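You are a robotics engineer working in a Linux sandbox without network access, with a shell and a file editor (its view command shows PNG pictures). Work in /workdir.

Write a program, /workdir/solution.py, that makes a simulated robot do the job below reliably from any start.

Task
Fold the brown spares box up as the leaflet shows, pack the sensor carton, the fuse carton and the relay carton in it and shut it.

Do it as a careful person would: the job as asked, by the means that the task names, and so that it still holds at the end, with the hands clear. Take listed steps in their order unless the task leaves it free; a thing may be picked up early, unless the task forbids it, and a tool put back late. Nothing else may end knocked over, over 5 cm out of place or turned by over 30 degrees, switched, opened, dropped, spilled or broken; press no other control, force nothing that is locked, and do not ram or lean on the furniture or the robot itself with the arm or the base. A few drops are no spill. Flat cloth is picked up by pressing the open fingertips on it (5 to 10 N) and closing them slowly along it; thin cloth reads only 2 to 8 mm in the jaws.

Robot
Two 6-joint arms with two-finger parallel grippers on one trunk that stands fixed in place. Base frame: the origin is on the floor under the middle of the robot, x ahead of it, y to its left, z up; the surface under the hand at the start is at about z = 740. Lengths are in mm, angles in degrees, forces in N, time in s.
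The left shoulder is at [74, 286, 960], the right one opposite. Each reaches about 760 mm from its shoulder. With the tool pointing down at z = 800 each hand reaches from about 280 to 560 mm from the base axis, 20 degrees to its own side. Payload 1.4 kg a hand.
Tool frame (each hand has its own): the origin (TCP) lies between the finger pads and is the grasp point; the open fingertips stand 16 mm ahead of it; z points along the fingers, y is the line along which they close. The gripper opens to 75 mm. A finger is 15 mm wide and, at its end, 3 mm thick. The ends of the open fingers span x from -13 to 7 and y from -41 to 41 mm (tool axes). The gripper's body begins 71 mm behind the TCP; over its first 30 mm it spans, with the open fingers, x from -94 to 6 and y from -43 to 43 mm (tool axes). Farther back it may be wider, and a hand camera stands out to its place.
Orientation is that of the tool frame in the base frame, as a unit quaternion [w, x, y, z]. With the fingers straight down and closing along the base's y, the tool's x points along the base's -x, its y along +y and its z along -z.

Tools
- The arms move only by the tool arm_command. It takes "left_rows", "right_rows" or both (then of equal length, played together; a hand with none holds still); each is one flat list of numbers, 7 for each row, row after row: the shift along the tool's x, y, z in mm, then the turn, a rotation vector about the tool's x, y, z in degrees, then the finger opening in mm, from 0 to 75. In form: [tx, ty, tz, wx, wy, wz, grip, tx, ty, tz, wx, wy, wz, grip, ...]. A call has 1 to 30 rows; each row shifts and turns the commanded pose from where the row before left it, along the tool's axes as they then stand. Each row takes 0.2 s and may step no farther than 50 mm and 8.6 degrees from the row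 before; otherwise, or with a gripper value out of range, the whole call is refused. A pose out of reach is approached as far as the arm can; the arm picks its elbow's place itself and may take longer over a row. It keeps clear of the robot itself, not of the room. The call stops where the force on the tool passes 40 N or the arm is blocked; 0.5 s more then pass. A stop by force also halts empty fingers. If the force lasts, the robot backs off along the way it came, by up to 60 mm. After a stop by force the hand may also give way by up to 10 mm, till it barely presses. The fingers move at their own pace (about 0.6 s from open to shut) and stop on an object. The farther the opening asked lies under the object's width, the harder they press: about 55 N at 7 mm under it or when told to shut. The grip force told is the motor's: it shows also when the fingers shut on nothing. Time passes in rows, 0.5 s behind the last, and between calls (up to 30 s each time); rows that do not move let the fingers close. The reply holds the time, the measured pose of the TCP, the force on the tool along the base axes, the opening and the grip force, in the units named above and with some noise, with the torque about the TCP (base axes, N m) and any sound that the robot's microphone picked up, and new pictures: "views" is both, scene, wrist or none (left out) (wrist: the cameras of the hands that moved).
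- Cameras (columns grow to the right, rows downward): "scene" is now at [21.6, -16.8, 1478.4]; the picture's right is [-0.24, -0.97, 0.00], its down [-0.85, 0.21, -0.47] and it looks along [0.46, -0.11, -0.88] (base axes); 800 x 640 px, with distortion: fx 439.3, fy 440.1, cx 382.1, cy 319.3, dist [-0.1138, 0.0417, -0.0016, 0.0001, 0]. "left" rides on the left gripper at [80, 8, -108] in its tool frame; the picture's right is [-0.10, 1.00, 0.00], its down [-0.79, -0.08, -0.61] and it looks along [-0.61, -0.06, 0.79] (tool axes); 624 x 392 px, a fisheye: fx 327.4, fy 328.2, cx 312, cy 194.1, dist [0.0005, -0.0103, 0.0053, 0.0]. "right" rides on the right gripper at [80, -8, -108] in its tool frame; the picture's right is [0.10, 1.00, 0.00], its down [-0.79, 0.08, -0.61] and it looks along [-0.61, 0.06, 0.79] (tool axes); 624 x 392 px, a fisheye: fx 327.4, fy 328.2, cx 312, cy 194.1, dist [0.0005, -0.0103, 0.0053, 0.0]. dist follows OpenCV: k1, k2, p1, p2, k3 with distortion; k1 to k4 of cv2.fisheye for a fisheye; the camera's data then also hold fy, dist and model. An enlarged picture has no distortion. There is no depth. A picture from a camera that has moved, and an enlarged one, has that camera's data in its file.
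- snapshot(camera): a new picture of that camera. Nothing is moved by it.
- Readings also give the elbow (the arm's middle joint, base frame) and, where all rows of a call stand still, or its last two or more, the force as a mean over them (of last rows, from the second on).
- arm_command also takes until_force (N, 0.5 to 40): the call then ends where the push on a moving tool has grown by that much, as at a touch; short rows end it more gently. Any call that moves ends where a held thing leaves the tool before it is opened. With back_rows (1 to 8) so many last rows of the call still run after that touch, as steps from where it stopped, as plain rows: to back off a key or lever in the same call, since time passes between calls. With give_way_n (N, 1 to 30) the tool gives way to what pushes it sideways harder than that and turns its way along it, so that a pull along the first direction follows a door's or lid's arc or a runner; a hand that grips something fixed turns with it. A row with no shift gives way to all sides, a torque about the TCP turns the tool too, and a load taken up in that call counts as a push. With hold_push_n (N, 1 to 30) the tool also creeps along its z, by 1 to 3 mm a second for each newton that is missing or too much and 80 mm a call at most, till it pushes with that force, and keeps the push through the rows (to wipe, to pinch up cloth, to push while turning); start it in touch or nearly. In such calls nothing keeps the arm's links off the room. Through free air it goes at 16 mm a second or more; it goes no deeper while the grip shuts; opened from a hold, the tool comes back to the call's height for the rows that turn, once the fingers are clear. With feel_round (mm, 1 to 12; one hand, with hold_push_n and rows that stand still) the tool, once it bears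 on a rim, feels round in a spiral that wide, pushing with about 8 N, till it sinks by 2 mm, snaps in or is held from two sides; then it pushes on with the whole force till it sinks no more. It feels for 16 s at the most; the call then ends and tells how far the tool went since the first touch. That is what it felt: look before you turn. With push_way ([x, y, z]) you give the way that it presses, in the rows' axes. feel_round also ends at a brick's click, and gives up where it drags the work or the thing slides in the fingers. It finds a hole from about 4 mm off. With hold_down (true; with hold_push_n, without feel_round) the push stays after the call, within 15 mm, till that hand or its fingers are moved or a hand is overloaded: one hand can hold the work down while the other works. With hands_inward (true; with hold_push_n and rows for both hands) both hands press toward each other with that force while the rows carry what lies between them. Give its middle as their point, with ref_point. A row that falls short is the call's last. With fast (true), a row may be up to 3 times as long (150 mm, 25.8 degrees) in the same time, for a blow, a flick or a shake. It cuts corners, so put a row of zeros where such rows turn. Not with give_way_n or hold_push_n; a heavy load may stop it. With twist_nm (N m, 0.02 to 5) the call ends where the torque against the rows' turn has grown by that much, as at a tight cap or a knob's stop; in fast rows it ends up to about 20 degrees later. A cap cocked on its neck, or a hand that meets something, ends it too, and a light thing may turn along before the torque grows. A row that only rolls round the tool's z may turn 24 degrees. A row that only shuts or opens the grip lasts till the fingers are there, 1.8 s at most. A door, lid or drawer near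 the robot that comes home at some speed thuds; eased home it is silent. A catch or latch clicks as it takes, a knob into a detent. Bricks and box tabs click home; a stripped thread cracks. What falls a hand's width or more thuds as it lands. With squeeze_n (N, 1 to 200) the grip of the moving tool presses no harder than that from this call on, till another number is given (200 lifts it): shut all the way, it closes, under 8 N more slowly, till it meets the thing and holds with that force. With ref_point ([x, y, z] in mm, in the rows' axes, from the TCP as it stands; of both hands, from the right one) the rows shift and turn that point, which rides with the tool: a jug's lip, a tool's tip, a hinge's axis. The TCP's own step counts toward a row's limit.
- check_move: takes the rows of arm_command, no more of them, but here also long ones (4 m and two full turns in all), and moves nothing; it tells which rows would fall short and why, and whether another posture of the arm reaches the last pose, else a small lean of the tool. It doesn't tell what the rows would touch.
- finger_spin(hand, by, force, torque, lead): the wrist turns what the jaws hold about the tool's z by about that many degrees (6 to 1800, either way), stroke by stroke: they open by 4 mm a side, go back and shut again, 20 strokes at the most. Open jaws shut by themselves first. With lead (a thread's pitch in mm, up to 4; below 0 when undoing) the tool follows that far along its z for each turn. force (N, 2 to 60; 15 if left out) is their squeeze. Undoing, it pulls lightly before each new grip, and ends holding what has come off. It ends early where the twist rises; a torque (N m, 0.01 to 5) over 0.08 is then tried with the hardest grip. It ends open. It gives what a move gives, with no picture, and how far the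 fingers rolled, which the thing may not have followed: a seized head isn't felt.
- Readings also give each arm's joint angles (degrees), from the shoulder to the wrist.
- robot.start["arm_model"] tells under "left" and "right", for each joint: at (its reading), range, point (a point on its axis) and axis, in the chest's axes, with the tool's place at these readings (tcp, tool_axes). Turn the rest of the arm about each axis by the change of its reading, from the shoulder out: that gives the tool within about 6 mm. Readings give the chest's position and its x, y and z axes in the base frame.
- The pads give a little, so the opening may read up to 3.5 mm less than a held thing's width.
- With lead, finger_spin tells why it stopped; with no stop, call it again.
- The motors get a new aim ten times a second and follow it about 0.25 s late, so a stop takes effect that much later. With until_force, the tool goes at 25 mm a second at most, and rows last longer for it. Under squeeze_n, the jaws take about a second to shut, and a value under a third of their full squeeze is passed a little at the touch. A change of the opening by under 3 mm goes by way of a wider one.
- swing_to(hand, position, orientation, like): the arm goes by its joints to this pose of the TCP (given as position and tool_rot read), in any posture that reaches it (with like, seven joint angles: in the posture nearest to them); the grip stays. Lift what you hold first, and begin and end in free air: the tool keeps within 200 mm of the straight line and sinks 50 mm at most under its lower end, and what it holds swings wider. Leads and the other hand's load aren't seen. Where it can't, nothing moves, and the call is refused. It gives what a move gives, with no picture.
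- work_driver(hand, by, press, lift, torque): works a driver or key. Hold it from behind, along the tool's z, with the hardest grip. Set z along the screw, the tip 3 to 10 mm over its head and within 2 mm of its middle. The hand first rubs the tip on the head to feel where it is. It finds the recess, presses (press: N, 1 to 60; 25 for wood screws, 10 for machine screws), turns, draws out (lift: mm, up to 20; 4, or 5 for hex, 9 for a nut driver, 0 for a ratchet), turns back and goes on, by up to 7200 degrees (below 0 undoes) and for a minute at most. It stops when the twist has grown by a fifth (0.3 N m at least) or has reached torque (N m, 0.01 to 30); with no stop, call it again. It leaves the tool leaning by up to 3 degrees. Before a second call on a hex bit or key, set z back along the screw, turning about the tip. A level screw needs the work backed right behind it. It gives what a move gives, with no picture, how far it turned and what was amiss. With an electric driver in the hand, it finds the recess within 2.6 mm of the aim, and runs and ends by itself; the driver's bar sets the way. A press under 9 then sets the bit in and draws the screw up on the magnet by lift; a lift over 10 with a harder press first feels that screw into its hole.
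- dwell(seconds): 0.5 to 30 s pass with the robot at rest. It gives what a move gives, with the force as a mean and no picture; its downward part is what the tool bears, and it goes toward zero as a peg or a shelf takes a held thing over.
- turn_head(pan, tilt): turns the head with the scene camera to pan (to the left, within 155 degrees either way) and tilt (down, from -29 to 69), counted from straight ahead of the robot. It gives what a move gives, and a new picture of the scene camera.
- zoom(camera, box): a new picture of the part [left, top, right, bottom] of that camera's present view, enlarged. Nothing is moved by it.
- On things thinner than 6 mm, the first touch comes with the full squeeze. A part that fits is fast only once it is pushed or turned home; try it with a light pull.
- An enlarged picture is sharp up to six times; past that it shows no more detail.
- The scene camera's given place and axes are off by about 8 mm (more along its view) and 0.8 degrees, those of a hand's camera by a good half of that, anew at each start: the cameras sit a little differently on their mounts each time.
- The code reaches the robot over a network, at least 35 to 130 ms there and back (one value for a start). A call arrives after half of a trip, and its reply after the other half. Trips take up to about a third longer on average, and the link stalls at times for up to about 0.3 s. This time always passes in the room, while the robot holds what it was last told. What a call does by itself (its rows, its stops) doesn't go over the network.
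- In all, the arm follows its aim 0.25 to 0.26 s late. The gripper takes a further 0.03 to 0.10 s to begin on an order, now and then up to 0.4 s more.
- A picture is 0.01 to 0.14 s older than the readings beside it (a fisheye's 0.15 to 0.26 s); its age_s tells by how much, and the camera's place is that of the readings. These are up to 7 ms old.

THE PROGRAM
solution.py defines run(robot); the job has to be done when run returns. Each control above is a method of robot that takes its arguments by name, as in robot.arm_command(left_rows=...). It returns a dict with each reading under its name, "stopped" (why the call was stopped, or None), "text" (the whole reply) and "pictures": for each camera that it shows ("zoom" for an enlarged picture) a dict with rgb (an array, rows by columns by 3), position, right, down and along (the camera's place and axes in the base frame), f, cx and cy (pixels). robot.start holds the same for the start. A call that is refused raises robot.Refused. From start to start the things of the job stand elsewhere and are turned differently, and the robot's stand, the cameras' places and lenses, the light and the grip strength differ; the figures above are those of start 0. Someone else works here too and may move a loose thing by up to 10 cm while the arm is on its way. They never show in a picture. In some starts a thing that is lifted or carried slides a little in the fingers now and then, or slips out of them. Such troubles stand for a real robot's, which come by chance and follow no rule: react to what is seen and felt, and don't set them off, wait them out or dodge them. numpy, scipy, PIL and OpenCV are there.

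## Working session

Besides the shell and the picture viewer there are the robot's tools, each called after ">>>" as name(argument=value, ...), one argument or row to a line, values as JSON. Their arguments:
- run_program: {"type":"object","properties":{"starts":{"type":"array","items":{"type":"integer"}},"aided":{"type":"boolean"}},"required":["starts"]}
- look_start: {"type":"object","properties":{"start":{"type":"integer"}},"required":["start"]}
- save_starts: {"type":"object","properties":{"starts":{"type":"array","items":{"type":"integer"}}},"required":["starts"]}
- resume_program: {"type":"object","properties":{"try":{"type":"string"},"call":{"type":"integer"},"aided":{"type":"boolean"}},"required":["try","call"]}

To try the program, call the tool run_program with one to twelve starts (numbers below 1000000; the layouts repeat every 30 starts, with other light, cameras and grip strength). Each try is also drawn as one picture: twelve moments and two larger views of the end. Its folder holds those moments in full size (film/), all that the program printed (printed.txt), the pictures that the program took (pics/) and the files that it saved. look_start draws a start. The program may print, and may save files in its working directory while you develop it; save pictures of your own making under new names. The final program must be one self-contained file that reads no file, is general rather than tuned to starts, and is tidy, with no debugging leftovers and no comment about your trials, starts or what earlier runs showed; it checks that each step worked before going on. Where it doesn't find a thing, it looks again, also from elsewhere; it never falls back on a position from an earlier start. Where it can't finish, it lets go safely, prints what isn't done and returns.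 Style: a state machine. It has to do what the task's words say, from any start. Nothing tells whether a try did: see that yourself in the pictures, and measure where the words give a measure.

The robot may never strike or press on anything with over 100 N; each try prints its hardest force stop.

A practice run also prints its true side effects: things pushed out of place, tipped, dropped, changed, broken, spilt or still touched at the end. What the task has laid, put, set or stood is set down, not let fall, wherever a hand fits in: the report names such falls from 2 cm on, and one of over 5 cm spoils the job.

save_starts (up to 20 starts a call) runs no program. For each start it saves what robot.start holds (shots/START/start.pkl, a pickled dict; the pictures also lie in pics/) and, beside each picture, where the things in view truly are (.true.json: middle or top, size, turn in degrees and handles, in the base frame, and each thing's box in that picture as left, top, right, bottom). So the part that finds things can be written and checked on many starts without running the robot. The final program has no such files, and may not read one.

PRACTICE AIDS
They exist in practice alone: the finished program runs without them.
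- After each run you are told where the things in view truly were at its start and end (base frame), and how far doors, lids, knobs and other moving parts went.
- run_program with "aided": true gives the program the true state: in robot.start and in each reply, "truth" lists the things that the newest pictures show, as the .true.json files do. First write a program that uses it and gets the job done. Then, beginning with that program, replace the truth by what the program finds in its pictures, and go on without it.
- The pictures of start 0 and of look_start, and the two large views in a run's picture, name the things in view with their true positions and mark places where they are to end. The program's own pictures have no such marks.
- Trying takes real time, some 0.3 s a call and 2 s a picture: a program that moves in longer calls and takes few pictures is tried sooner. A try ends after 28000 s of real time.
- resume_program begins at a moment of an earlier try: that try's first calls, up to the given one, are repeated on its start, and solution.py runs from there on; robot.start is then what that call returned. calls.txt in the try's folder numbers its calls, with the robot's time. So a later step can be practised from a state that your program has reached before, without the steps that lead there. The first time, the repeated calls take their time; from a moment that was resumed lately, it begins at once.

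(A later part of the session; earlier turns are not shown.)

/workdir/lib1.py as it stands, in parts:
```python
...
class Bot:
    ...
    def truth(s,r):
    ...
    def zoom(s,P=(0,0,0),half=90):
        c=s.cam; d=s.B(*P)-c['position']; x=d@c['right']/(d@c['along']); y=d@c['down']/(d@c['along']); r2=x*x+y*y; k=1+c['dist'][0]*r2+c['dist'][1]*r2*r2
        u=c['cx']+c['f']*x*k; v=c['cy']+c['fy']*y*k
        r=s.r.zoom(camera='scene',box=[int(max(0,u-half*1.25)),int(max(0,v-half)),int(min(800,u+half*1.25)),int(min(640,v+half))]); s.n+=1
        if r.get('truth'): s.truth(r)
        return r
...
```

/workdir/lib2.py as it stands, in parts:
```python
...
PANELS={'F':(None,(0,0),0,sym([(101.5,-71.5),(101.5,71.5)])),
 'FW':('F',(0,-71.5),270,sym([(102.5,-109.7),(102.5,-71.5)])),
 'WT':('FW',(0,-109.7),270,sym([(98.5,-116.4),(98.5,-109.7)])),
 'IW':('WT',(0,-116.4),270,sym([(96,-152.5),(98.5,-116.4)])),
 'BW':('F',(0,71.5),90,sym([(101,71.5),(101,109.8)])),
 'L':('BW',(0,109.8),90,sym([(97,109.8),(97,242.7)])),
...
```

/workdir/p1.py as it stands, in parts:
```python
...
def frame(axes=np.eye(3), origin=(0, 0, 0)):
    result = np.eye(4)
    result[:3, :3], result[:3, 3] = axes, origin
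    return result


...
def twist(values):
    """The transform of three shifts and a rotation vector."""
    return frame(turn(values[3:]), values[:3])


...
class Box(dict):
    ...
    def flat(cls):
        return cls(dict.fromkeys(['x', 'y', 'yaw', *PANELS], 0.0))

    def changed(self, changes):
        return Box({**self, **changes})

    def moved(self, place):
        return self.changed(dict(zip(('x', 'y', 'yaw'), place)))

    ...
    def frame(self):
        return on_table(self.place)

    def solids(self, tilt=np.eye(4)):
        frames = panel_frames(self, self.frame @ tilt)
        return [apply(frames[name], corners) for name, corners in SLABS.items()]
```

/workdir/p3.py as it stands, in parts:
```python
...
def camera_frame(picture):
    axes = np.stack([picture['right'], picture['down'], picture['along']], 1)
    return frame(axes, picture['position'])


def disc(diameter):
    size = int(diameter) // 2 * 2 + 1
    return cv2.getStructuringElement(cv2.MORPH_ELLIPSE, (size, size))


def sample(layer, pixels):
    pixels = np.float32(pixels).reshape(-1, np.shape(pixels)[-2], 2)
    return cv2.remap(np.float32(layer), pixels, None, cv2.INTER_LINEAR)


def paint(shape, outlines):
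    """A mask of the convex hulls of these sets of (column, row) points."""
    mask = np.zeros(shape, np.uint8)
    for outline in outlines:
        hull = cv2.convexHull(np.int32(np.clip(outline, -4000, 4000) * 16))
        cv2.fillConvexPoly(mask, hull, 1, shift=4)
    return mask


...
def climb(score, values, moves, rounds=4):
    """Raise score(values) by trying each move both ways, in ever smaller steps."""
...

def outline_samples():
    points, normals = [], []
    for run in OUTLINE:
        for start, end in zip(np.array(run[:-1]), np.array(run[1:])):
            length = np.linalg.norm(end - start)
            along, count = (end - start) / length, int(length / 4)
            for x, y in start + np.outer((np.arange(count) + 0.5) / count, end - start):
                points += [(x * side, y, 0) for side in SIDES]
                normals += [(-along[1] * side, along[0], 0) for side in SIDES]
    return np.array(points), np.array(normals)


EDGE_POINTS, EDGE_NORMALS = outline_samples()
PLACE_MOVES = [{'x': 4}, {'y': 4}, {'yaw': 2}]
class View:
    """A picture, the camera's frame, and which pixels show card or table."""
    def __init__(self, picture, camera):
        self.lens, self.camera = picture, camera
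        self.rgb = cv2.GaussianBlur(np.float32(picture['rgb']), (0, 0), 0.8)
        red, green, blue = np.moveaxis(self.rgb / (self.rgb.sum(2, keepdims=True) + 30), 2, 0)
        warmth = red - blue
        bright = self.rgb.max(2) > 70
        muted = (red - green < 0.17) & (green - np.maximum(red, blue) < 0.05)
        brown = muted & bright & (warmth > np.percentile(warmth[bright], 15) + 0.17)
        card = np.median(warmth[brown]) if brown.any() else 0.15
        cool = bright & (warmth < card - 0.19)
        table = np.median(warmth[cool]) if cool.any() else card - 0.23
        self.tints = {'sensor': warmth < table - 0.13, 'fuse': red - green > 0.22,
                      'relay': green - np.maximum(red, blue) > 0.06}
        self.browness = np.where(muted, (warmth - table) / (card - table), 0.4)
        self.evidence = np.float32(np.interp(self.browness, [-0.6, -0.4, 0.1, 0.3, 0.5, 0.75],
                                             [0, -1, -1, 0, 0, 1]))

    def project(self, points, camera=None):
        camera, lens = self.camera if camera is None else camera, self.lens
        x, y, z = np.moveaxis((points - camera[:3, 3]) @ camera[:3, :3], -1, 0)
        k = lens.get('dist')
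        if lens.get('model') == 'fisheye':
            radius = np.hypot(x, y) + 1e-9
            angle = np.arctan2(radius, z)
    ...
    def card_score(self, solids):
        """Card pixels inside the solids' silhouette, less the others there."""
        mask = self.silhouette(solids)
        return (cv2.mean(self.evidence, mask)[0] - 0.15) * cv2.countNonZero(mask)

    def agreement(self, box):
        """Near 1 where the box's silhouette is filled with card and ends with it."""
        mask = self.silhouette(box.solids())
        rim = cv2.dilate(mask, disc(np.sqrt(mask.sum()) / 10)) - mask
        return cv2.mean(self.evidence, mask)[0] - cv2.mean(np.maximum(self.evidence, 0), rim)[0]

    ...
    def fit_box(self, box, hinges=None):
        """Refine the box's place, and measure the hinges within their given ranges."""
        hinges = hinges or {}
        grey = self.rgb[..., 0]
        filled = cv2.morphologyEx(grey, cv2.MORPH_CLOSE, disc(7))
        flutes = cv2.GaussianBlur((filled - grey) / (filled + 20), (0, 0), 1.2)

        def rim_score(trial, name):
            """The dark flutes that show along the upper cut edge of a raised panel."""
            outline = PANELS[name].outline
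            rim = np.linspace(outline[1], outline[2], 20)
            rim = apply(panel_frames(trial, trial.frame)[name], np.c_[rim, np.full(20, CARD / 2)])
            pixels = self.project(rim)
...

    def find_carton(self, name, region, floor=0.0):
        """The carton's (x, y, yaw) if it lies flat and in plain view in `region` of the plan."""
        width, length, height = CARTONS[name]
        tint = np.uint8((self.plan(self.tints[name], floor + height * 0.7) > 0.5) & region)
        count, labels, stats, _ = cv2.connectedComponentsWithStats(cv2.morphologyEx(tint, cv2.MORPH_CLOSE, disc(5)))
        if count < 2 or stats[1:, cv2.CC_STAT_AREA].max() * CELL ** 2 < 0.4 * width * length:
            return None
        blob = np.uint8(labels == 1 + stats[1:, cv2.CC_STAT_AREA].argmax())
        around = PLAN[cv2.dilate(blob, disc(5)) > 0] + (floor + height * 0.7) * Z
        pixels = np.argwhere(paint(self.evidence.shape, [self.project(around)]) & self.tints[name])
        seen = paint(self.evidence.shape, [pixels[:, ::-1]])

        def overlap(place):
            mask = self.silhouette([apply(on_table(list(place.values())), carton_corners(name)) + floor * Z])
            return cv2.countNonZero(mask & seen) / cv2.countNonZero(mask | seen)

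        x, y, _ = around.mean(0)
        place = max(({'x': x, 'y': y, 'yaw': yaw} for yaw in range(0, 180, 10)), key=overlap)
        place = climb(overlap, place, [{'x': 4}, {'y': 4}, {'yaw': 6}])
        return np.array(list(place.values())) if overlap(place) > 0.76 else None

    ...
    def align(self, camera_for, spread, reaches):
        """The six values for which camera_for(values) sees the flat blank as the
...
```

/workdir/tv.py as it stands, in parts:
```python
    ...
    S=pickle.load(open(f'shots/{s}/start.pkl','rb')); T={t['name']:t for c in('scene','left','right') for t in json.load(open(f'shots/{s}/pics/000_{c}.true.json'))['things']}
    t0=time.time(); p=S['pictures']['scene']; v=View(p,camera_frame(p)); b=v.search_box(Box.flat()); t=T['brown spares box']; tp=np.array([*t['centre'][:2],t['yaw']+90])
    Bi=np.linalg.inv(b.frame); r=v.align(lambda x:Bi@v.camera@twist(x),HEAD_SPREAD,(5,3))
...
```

View /workdir/pics/a.png

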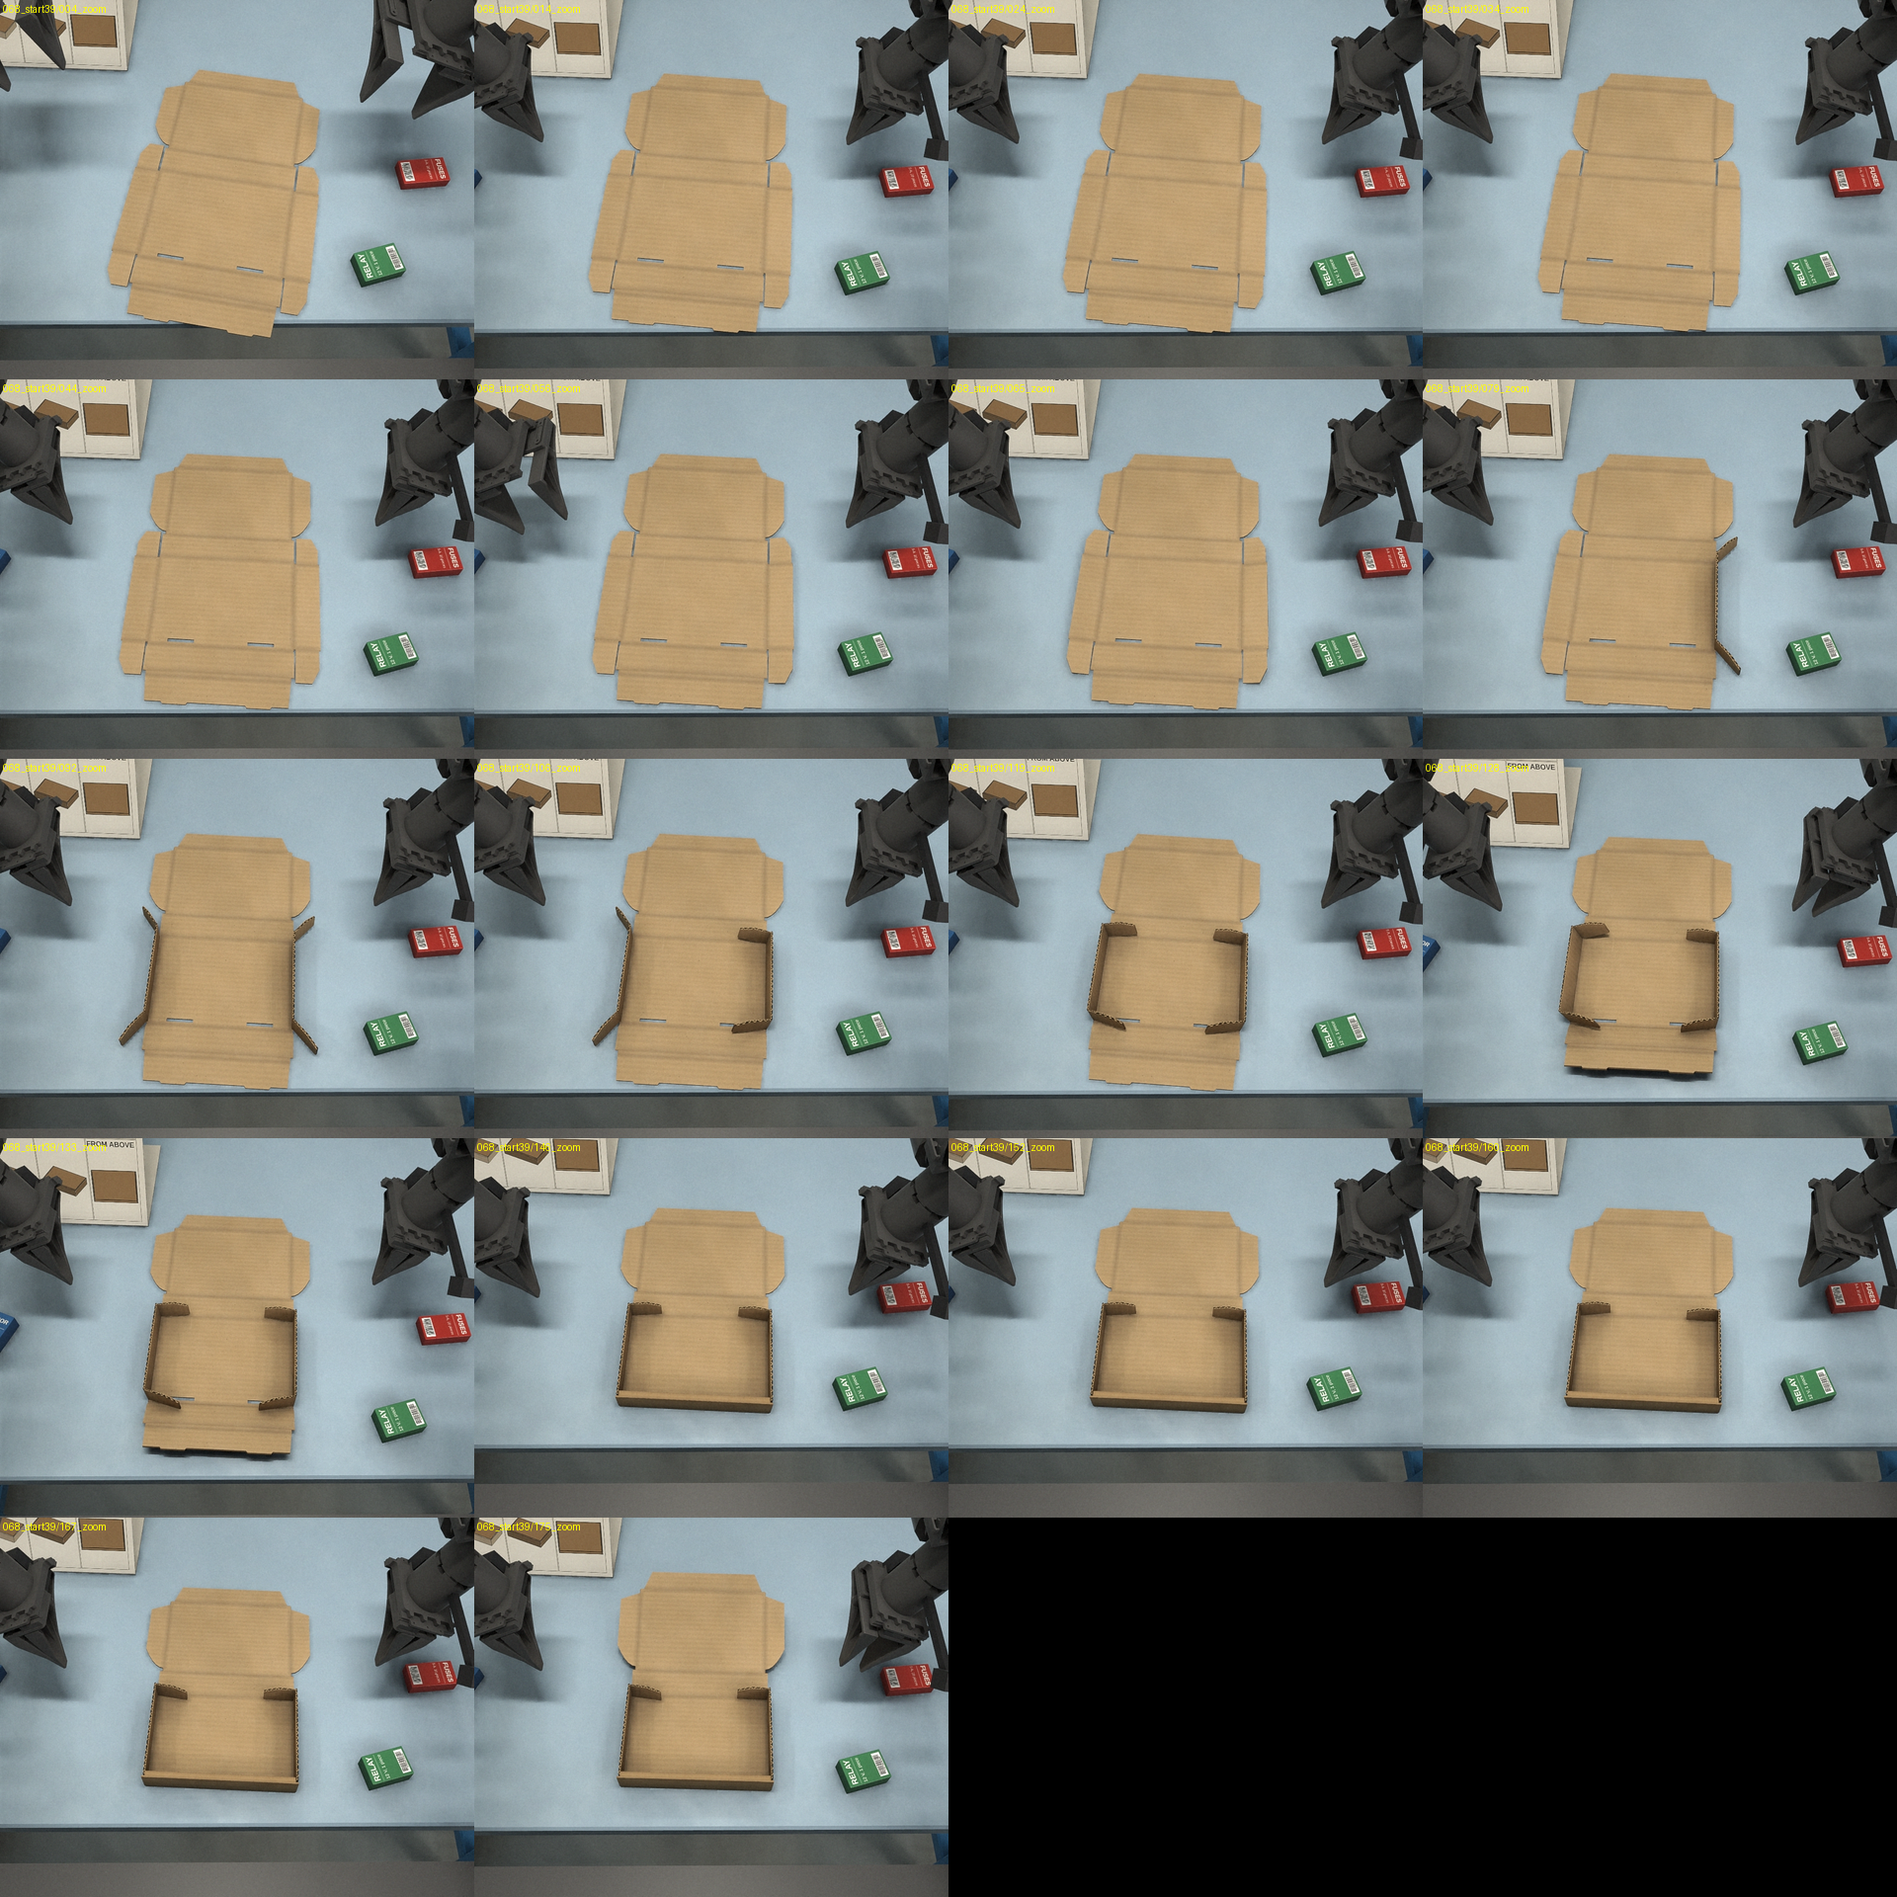

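```bash
cd /workdir && cat > tu.py <<'EOF'
import pickle,json,time,sys,glob
for f in('p1','p2','p3'): exec(open('/workdir/'+f+'.py').read())
np.set_printoptions(precision=1,suppress=True,linewidth=200)
def load(f):
    c=json.load(open(f[:-4]+'.json')); c={k:(np.array(v) if isinstance(v,list) else v) for k,v in c.items()}; c['rgb']=cv2.imread(f)[:,:,::-1].copy(); return c
KEYS={'FW':'front','WT':'top','IW':'inner','BW':'back','L':'lid','LF':'flap'}
for n,s in(('R',1),('L',-1)): KEYS.update({n+'S':('side',s),n+'FE':('ear',s,-1),n+'BE':('ear',s,1),n+'LW':('wing',s)})
SHORT={v:k for k,v in KEYS.items()}
def true_box(T):
    b=Box.flat()
    for t in T:
        n=t['name'].replace('brown spares box','').strip()
        if n=='': b=b.moved([*t['centre'][:2],t['yaw']+90])
        elif 'now' in t: b[KEYS[''.join(w[0] for w in n.split()).upper()]]=t['now']
    return b
def draw(v,b,col=(255,0,0),im=None):
    im=np.uint8(v.lens['rgb']).copy() if im is None else im
    for s in b.solids(): cv2.polylines(im,[np.int32(v.project(s[1::2])*16)],True,col,1,cv2.LINE_AA,4)
    return im
EOF
cat > tf.py <<'EOF'
exec(open('tu.py').read())
F=sorted(glob.glob('runs/068_start39/pics/*zoom.png')); T=[true_box(json.loads(l)['truth']) for l in open('runs/068_start39/truth.jsonl')]
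p=load(F[4]); v=View(p,camera_frame(p)); b=v.fit_box(T[4]); Bi=np.linalg.inv(b.frame); r=v.align(lambda x:Bi@v.camera@twist(x),HEAD_SPREAD,(5,3)); fix=v.camera@twist(r[0])@np.linalg.inv(v.camera); print(r[0]); off=b.place-T[4].place
S=lambda s,a=0,b=110:{('side',s):(a,b)}
E=lambda s,a=-70,b=120:{('ear',s,e):(a,b) for e in(1,-1)}
H=[S(1,0,40),S(-1,0,40),S(1)|E(1,-80,20),S(-1)|E(-1,-80,20),E(1)|S(1,60),E(-1)|S(-1,60),{'front':(0,45)}|S(1,60)|S(-1,60),S(1,60)|S(-1,60)|E(1,40)|E(-1,40),{'front':(0,100)},{}, {('ear',1,1):(40,120)},{('ear',-1,1):(40,120)},{'back':(0,40)}]
ims=[]
for f,t,h in zip(F[5:],T[5:],H):
    p=load(f); v=View(p,fix@camera_frame(p)); t0=time.time()
    if '146' in f: b=b.changed({'top':90,'inner':90,'front':90,('ear',1,-1):90,('ear',-1,-1):90,('side',1):90,('side',-1):90})
    b=v.fit_box(b,h); print(f[-12:-9],b.place-t.place-off,round(v.agreement(b),2),{SHORT[k]:(round(b[k]),t[k]) for k in h},round(time.time()-t0,1)); ims.append(draw(v,b)[80:570,170:600])
cv2.imwrite('pics/a.png',np.vstack([np.hstack(ims[i:i+4]) for i in (1,5,9)])[:,:,::-1])
EOF
python tf.py
```

```text
[-8.1 -5.6 -1.4 -0.3  0.5 -0.2]
056 [0.5 0.5 0.8] 0.97 {'RS': (8, 10.6)} 0.2
065 [0.5 0.  1. ] 0.97 {'LS': (7, 9.5)} 0.1
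079 [ 1.  -0.5  1. ] 0.97 {'RS': (99, 93.2), 'RBE': (-42, -41.3), 'RFE': (-42, -41.3)} 0.4
092 [ 1.  -0.5  1. ] 0.96 {'LS': (91, 91.3), 'LBE': (-35, -36.3), 'LFE': (-37, -36.3)} 0.5
106 [0.5 0.5 1. ] 0.97 {'RBE': (83, 81.6), 'RFE': (77, 79.4), 'RS': (82, 83.2)} 0.7
119 [0.5 0.5 1. ] 0.97 {'LBE': (85, 83.3), 'LFE': (44, 74.7), 'LS': (83, 83.8)} 0.7
128 [-0.5 -2.   1.2] 0.94 {'FW': (26, 24.3), 'RS': (99, 88.1), 'LS': (68, 73.4)} 0.5
133 [-1.5 -1.   0.8] 0.94 {'RS': (97, 88.9), 'LS': (85, 87.1), 'RBE': (66, 81.5), 'RFE': (86, 78.7), 'LBE': (74, 83.2), 'LFE': (50, 74.0)} 0.6
146 [24.  -1.   0.5] 0.78 {'FW': (36, 0.0)} 0.6
152 [25.  -1.5  0.8] 0.78 {} 0.1
160 [25.  -2.   0.8] 0.78 {'RBE': (60, 88.2)} 0.2
167 [25.  -2.   0.8] 0.78 {'LBE': (100, 96.1)} 0.2
175 [25.5 -1.   0.8] 0.86 {'BW': (3, 14.4)} 0.2
```

View /workdir/pics/a.png

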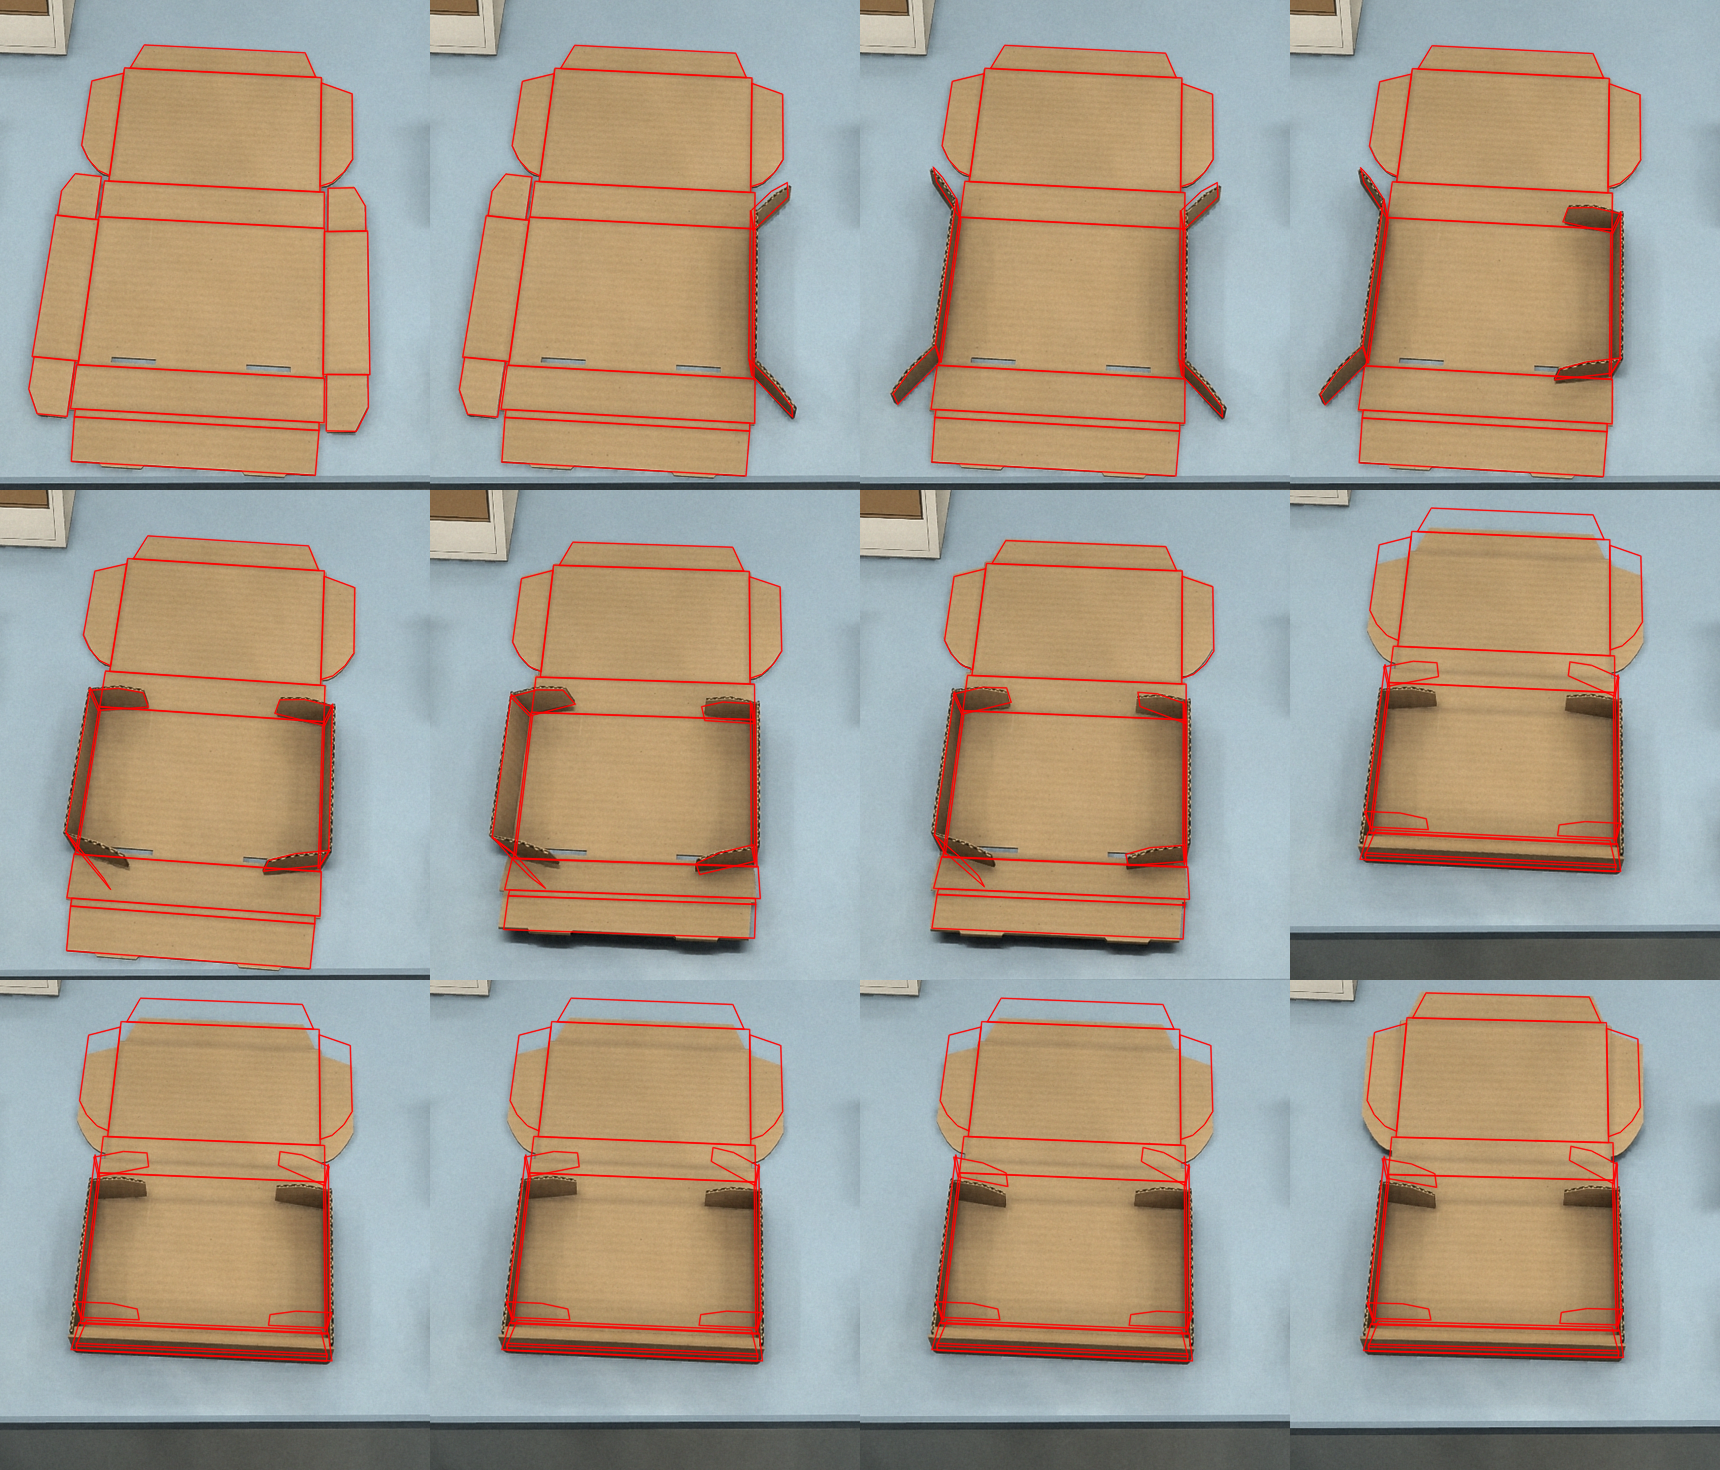

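```bash
cd /workdir && cat > tg.py <<'EOF'
exec(open('tu.py').read())
F=sorted(glob.glob('runs/068_start39/pics/*zoom.png')); T=[true_box(json.loads(l)['truth']) for l in open('runs/068_start39/truth.jsonl')]
p=load(F[4]); v=View(p,camera_frame(p)); b=v.fit_box(T[4]); Bi=np.linalg.inv(b.frame); r=v.align(lambda x:Bi@v.camera@twist(x),HEAD_SPREAD,(5,3)); fix=T[4].frame@Bi@v.camera@twist(r[0])@np.linalg.inv(v.camera)
ims=[]
for i in (10,14):
    p=load(F[i]); k=3; p['rgb']=cv2.resize(p['rgb'],None,fx=k,fy=k,interpolation=cv2.INTER_CUBIC); p['f']*=k; p['cx']=p['cx']*k+1; p['cy']=p['cy']*k+1
    v=View(p,fix@camera_frame(p)); t=T[i]; print(t.place,{SHORT[k]:t[k] for k in SHORT})
    if i>12: t=t.changed({'front':90,'inner':90,('ear',1,-1):90,('ear',-1,-1):90})
    im=draw(v,t)
    for s in t.solids(): cv2.polylines(im,[np.int32(v.project(s[0::2])*16)],True,(0,255,0),1,cv2.LINE_AA,4)
    ims.append(im[110*k:545*k,220*k:545*k])
cv2.imwrite('pics/a.png',np.hstack(ims)[:,:,::-1])
EOF
python tg.py
```

```text
[398.   4.  -5.] {'FW': 0.2, 'WT': 0.0, 'IW': 0.0, 'BW': 0.1, 'L': -0.1, 'LF': 0.0, 'RS': 83.2, 'RFE': 79.4, 'RBE': 81.5, 'RLW': 1.3, 'LS': 83.8, 'LFE': 74.7, 'LBE': 83.3, 'LLW': 1.3}
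[357.  -4.  -3.] {'FW': 0.0, 'WT': 89.1, 'IW': 0.0, 'BW': -0.2, 'L': 0.1, 'LF': 0.0, 'RS': 90.0, 'RFE': 89.5, 'RBE': 81.4, 'RLW': 1.2, 'LS': 90.0, 'LFE': 89.5, 'LBE': 83.2, 'LLW': 1.3}
```

View /workdir/pics/a.png

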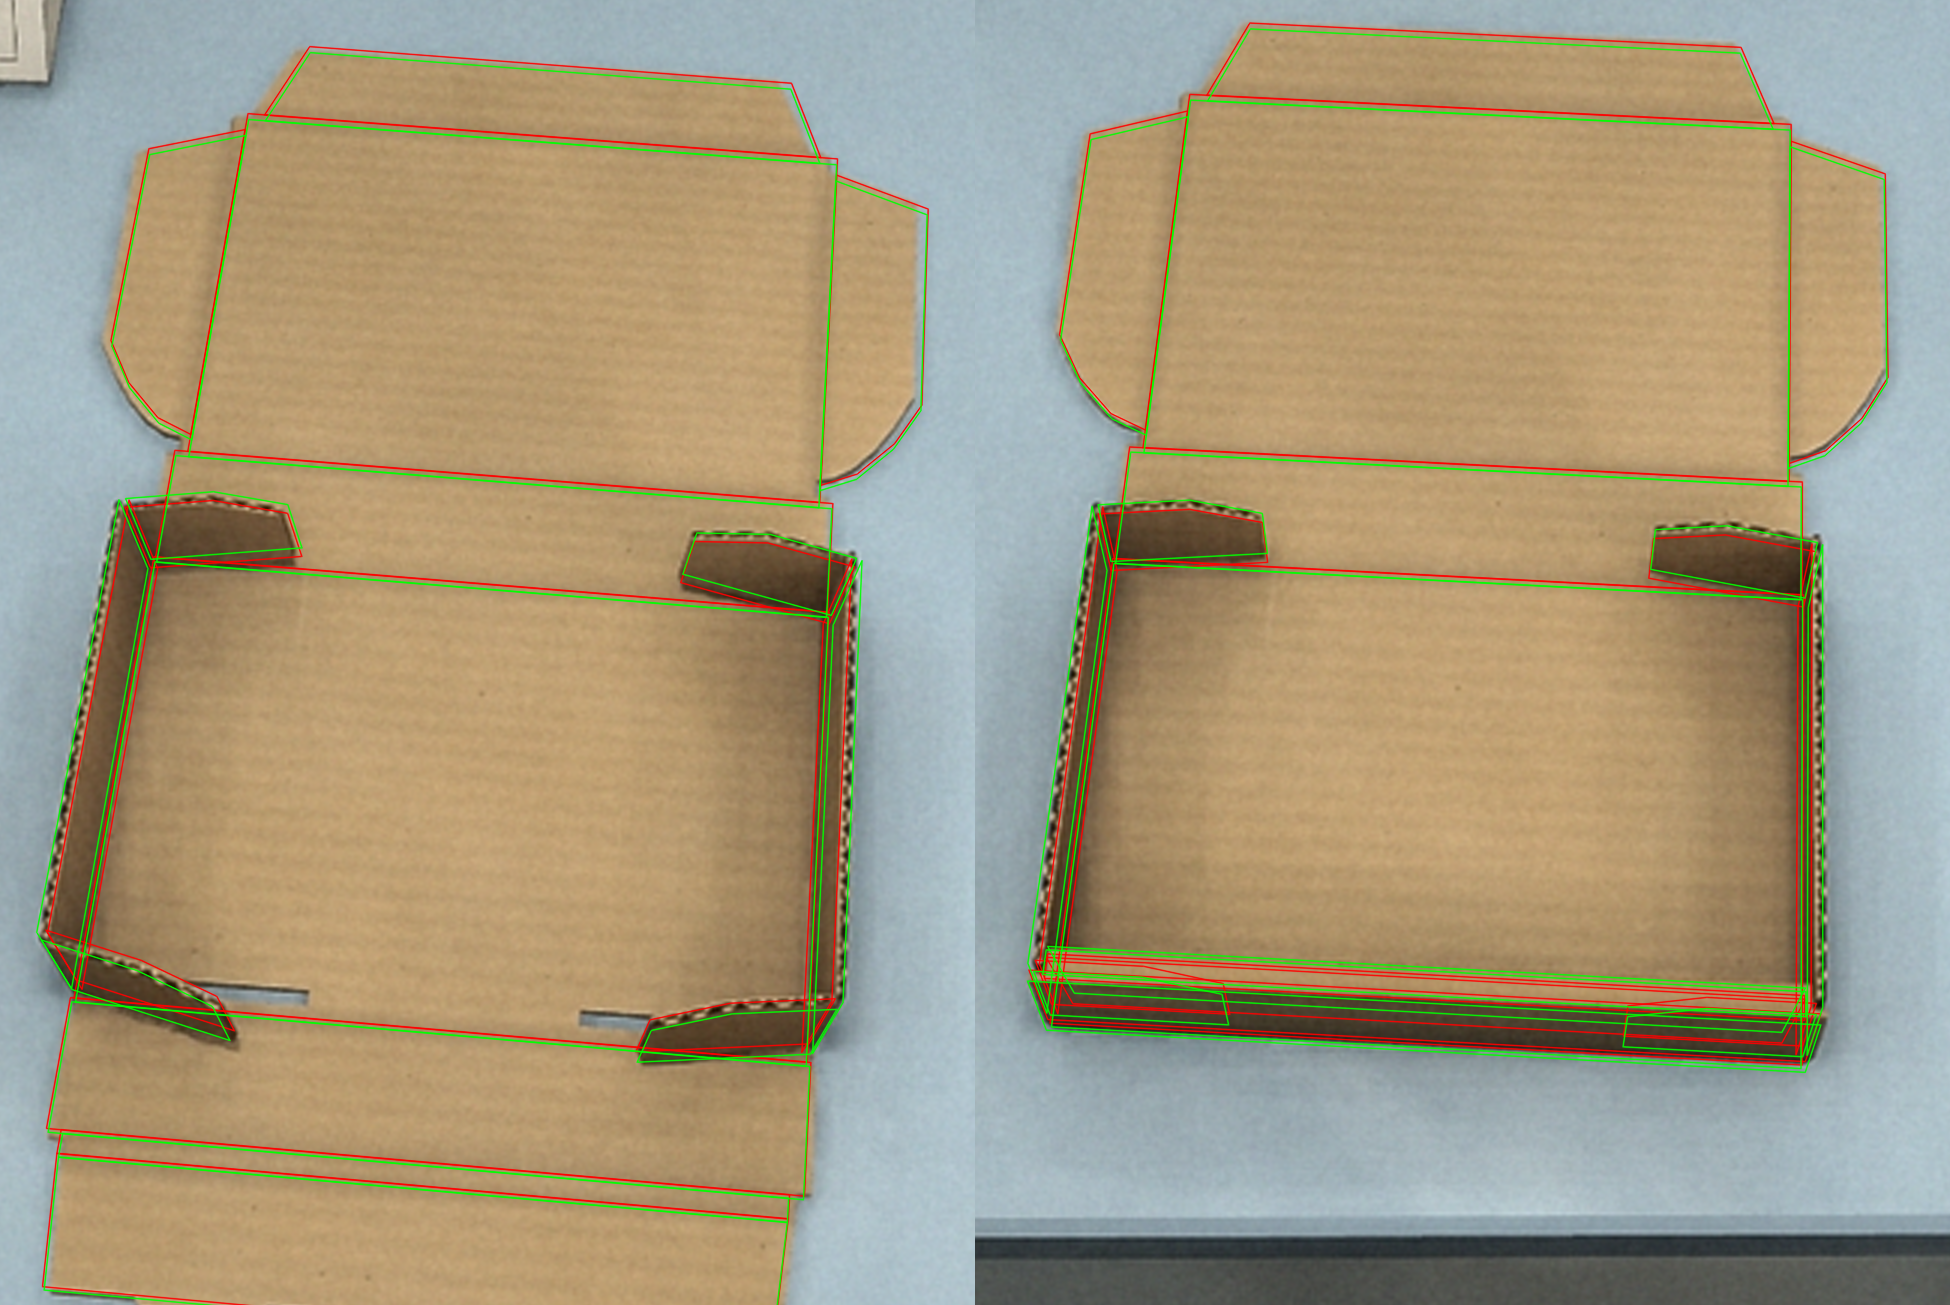

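```bash
cd /workdir && python - <<'EOF'
s=open('p3.py').read()
s=s.replace('''                                             [0, -1, -1, 0, 0, 1]))
''','''                                             [0, -1, -1, 0, 0, 1]))
        # Where card meets table, unmix the two, so that shaded card keeps its true extent.
        ratio = np.median(blue[brown] / red[brown]) if brown.any() else 0.6
        share = self.rgb[..., 2] - ratio * self.rgb[..., 0]
        share /= np.maximum(cv2.dilate(share, disc(7)), 1)
        border = cv2.morphologyEx(self.evidence, cv2.MORPH_GRADIENT, disc(7)) > 1.6
        self.evidence[border] = np.clip(4 * (0.62 - share[border]), -1, 1)
''')
a=s.index('        grey = self.rgb[..., 0]\n'); b=s.index('    def find_carton')
s=s[:a]+'''        shade = np.log(self.rgb[..., 0] + 20)
        flutes = cv2.GaussianBlur(cv2.morphologyEx(shade, cv2.MORPH_BLACKHAT, disc(7)), (0, 0), 1.2)
        shade = cv2.morphologyEx(shade, cv2.MORPH_OPEN, disc(5))

        def relief(solid):
            """How a panel stands out: by its shading, and by the flutes in its cut edge."""
            corners = self.project(solid)
            hull = cv2.convexHull(np.float32(corners))[:, 0]
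            pixels, across = along_line(np.vstack([hull, hull[:1]]))
            contrast = np.abs(sample(shade, pixels + 2 * across) - sample(shade, pixels - 2 * across))
            rim = along_line((corners[2::2] + corners[3::2])[:max(2, len(corners) // 2 - 2)] / 2)[0]
            return 3 * contrast.sum() + 20 * sample(flutes, rim).sum()

        def score(values, raised=()):
            solids = dict(zip(PANELS, Box(values).solids()))
            return self.card_score(list(solids.values())) + sum(relief(solids[name]) for name in raised)

        moves = PLACE_MOVES + [{name: 2} for name in ('front', 'back', 'lid') if name in hinges]
        if 'back' in hinges and 'lid' in hinges:
            moves.append({'back': 4, 'lid': -5})
        box = Box(climb(score, box, PLACE_MOVES))
        for _ in range(2 if hinges else 0):
            for name, (low, high) in hinges.items():
                raised = [] if name in ('front', 'back', 'lid') else [name]
                box = max((box.changed({name: angle}) for angle in np.arange(low, high + 1, 3.0)),
                          key=lambda trial: score(trial, raised))
                box = Box(climb(lambda values: score(values, raised), box, [{name: 1.5}], 2))
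            box = Box(climb(score, box, moves))
        return box

'''+s[b:]
s=s.replace('''def paint(shape''','''def along_line(corners):
    """Points one unit apart along a line through these corners, and its normal at each."""
    points, normals = [], []
    for start, end in zip(corners[:-1], corners[1:]):
        length = np.linalg.norm(end - start) + 1e-6
        count = max(1, round(length))
        points.append(start + np.outer((np.arange(count) + 0.5) / count, end - start))
        normals.append(np.tile((end - start)[::-1] * [-1, 1] / length, (count, 1)))
    return np.vstack(points), np.vstack(normals)


def paint(shape''')
a=s.index('def outline_samples'); b=s.index('EDGE_POINTS, EDGE_NORMALS =')
s=s[:a]+'''def outline_samples():
    """Points every 4 mm on the flat blank's outline, and its outward normals."""
    runs = [np.stack(along_line(np.array(run) / 4)) * [side, 1] for run in OUTLINE for side in SIDES]
    points, normals = np.pad(np.hstack(runs), ((0, 0), (0, 0), (0, 1)))
    return 4 * points, normals


'''+s[b:]
open('p3.py','w').write(s)
s=open('tf.py').read()
s=s.replace("    b=v.fit_box(b,h)","    b=b.moved(t.place+off+np.random.normal(size=3)*[4,4,2])\n    b=v.fit_box(b,h)")
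open('tf.py','w').write(s)
EOF
python tf.py
```

```text
[-8.1 -5.8 -1.4 -0.3  0.6 -0.2]
056 [0.5 0.3 0.9] 0.97 {'RS': (10, 10.6)} 0.2
065 [0.1 0.1 0.9] 0.97 {'LS': (4, 9.5)} 0.2
079 [0.6 0.2 0.8] 0.97 {'RS': (92, 93.2), 'RBE': (-41, -41.3), 'RFE': (-42, -41.3)} 0.5
092 [ 0.6 -0.2  0.8] 0.97 {'LS': (91, 91.3), 'LBE': (-36, -36.3), 'LFE': (-36, -36.3)} 0.6
106 [-0.   0.3  0.8] 0.97 {'RBE': (82, 81.6), 'RFE': (78, 79.4), 'RS': (82, 83.2)} 0.7
119 [0.2 0.4 0.8] 0.97 {'LBE': (85, 83.3), 'LFE': (73, 74.7), 'LS': (84, 83.8)} 0.7
128 [-0.3  1.7  0.4] 0.97 {'FW': (25, 24.3), 'RS': (85, 88.1), 'LS': (76, 73.4)} 0.5
133 [-1.1  1.2  0.4] 0.94 {'RS': (88, 88.9), 'LS': (88, 87.1), 'RBE': (79, 81.5), 'RFE': (81, 78.7), 'LBE': (80, 83.2), 'LFE': (78, 74.0)} 0.7
146 [ 0.6 -0.3  0.6] 0.99 {'FW': (88, 0.0)} 0.2
152 [ 1.3 -0.5  0.6] 0.99 {} 0.1
160 [ 1.3 -0.7  0.6] 0.98 {'RBE': (89, 88.2)} 0.3
167 [ 1.1 -1.   0.9] 0.98 {'LBE': (97, 96.1)} 0.2
175 [ 1.4 -0.1  0.7] 0.98 {'BW': (14, 14.4)} 0.2
```

```bash
cd /workdir && cat > tc.py <<'EOF'
exec(open('tu.py').read())
ims=[]
for s in range(0,30):
    S=pickle.load(open(f'shots/{s}/start.pkl','rb'))
    for c in ('scene','left','right'):
        if c=='scene' and s>7: continue
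        T={t['name']:t for t in json.load(open(f'shots/{s}/pics/000_{c}.true.json'))['things']}
        p=S['pictures'][c]; v=View(p,camera_frame(p))
        for n in CARTONS:
            t=T.get(n+' carton')
            if not t: continue
            u=v.project(np.array(t['centre'])); h=36 if c=='scene' else 60
            if u.min()<h*.7 or u[0]>p['rgb'].shape[1]-h*.7 or u[1]>p['rgb'].shape[0]-h*.7: continue
            a=cv2.getRectSubPix(np.uint8(p['rgb']),(2*h,2*h),tuple(u)); m=cv2.getRectSubPix(np.uint8(np.dstack([v.tints[n]*255,(v.evidence>.5)*255,(v.evidence<-.5)*255])),(2*h,2*h),tuple(u))
            ims.append(cv2.resize(np.hstack([a,m]),(260,130)))
ims=ims[:49]
cv2.imwrite('pics/a.png',np.vstack([np.hstack(ims[i:i+7]) for i in range(0,len(ims)-6,7)])[:,:,::-1])
EOF
python tc.py
```

```text
(no output)
```

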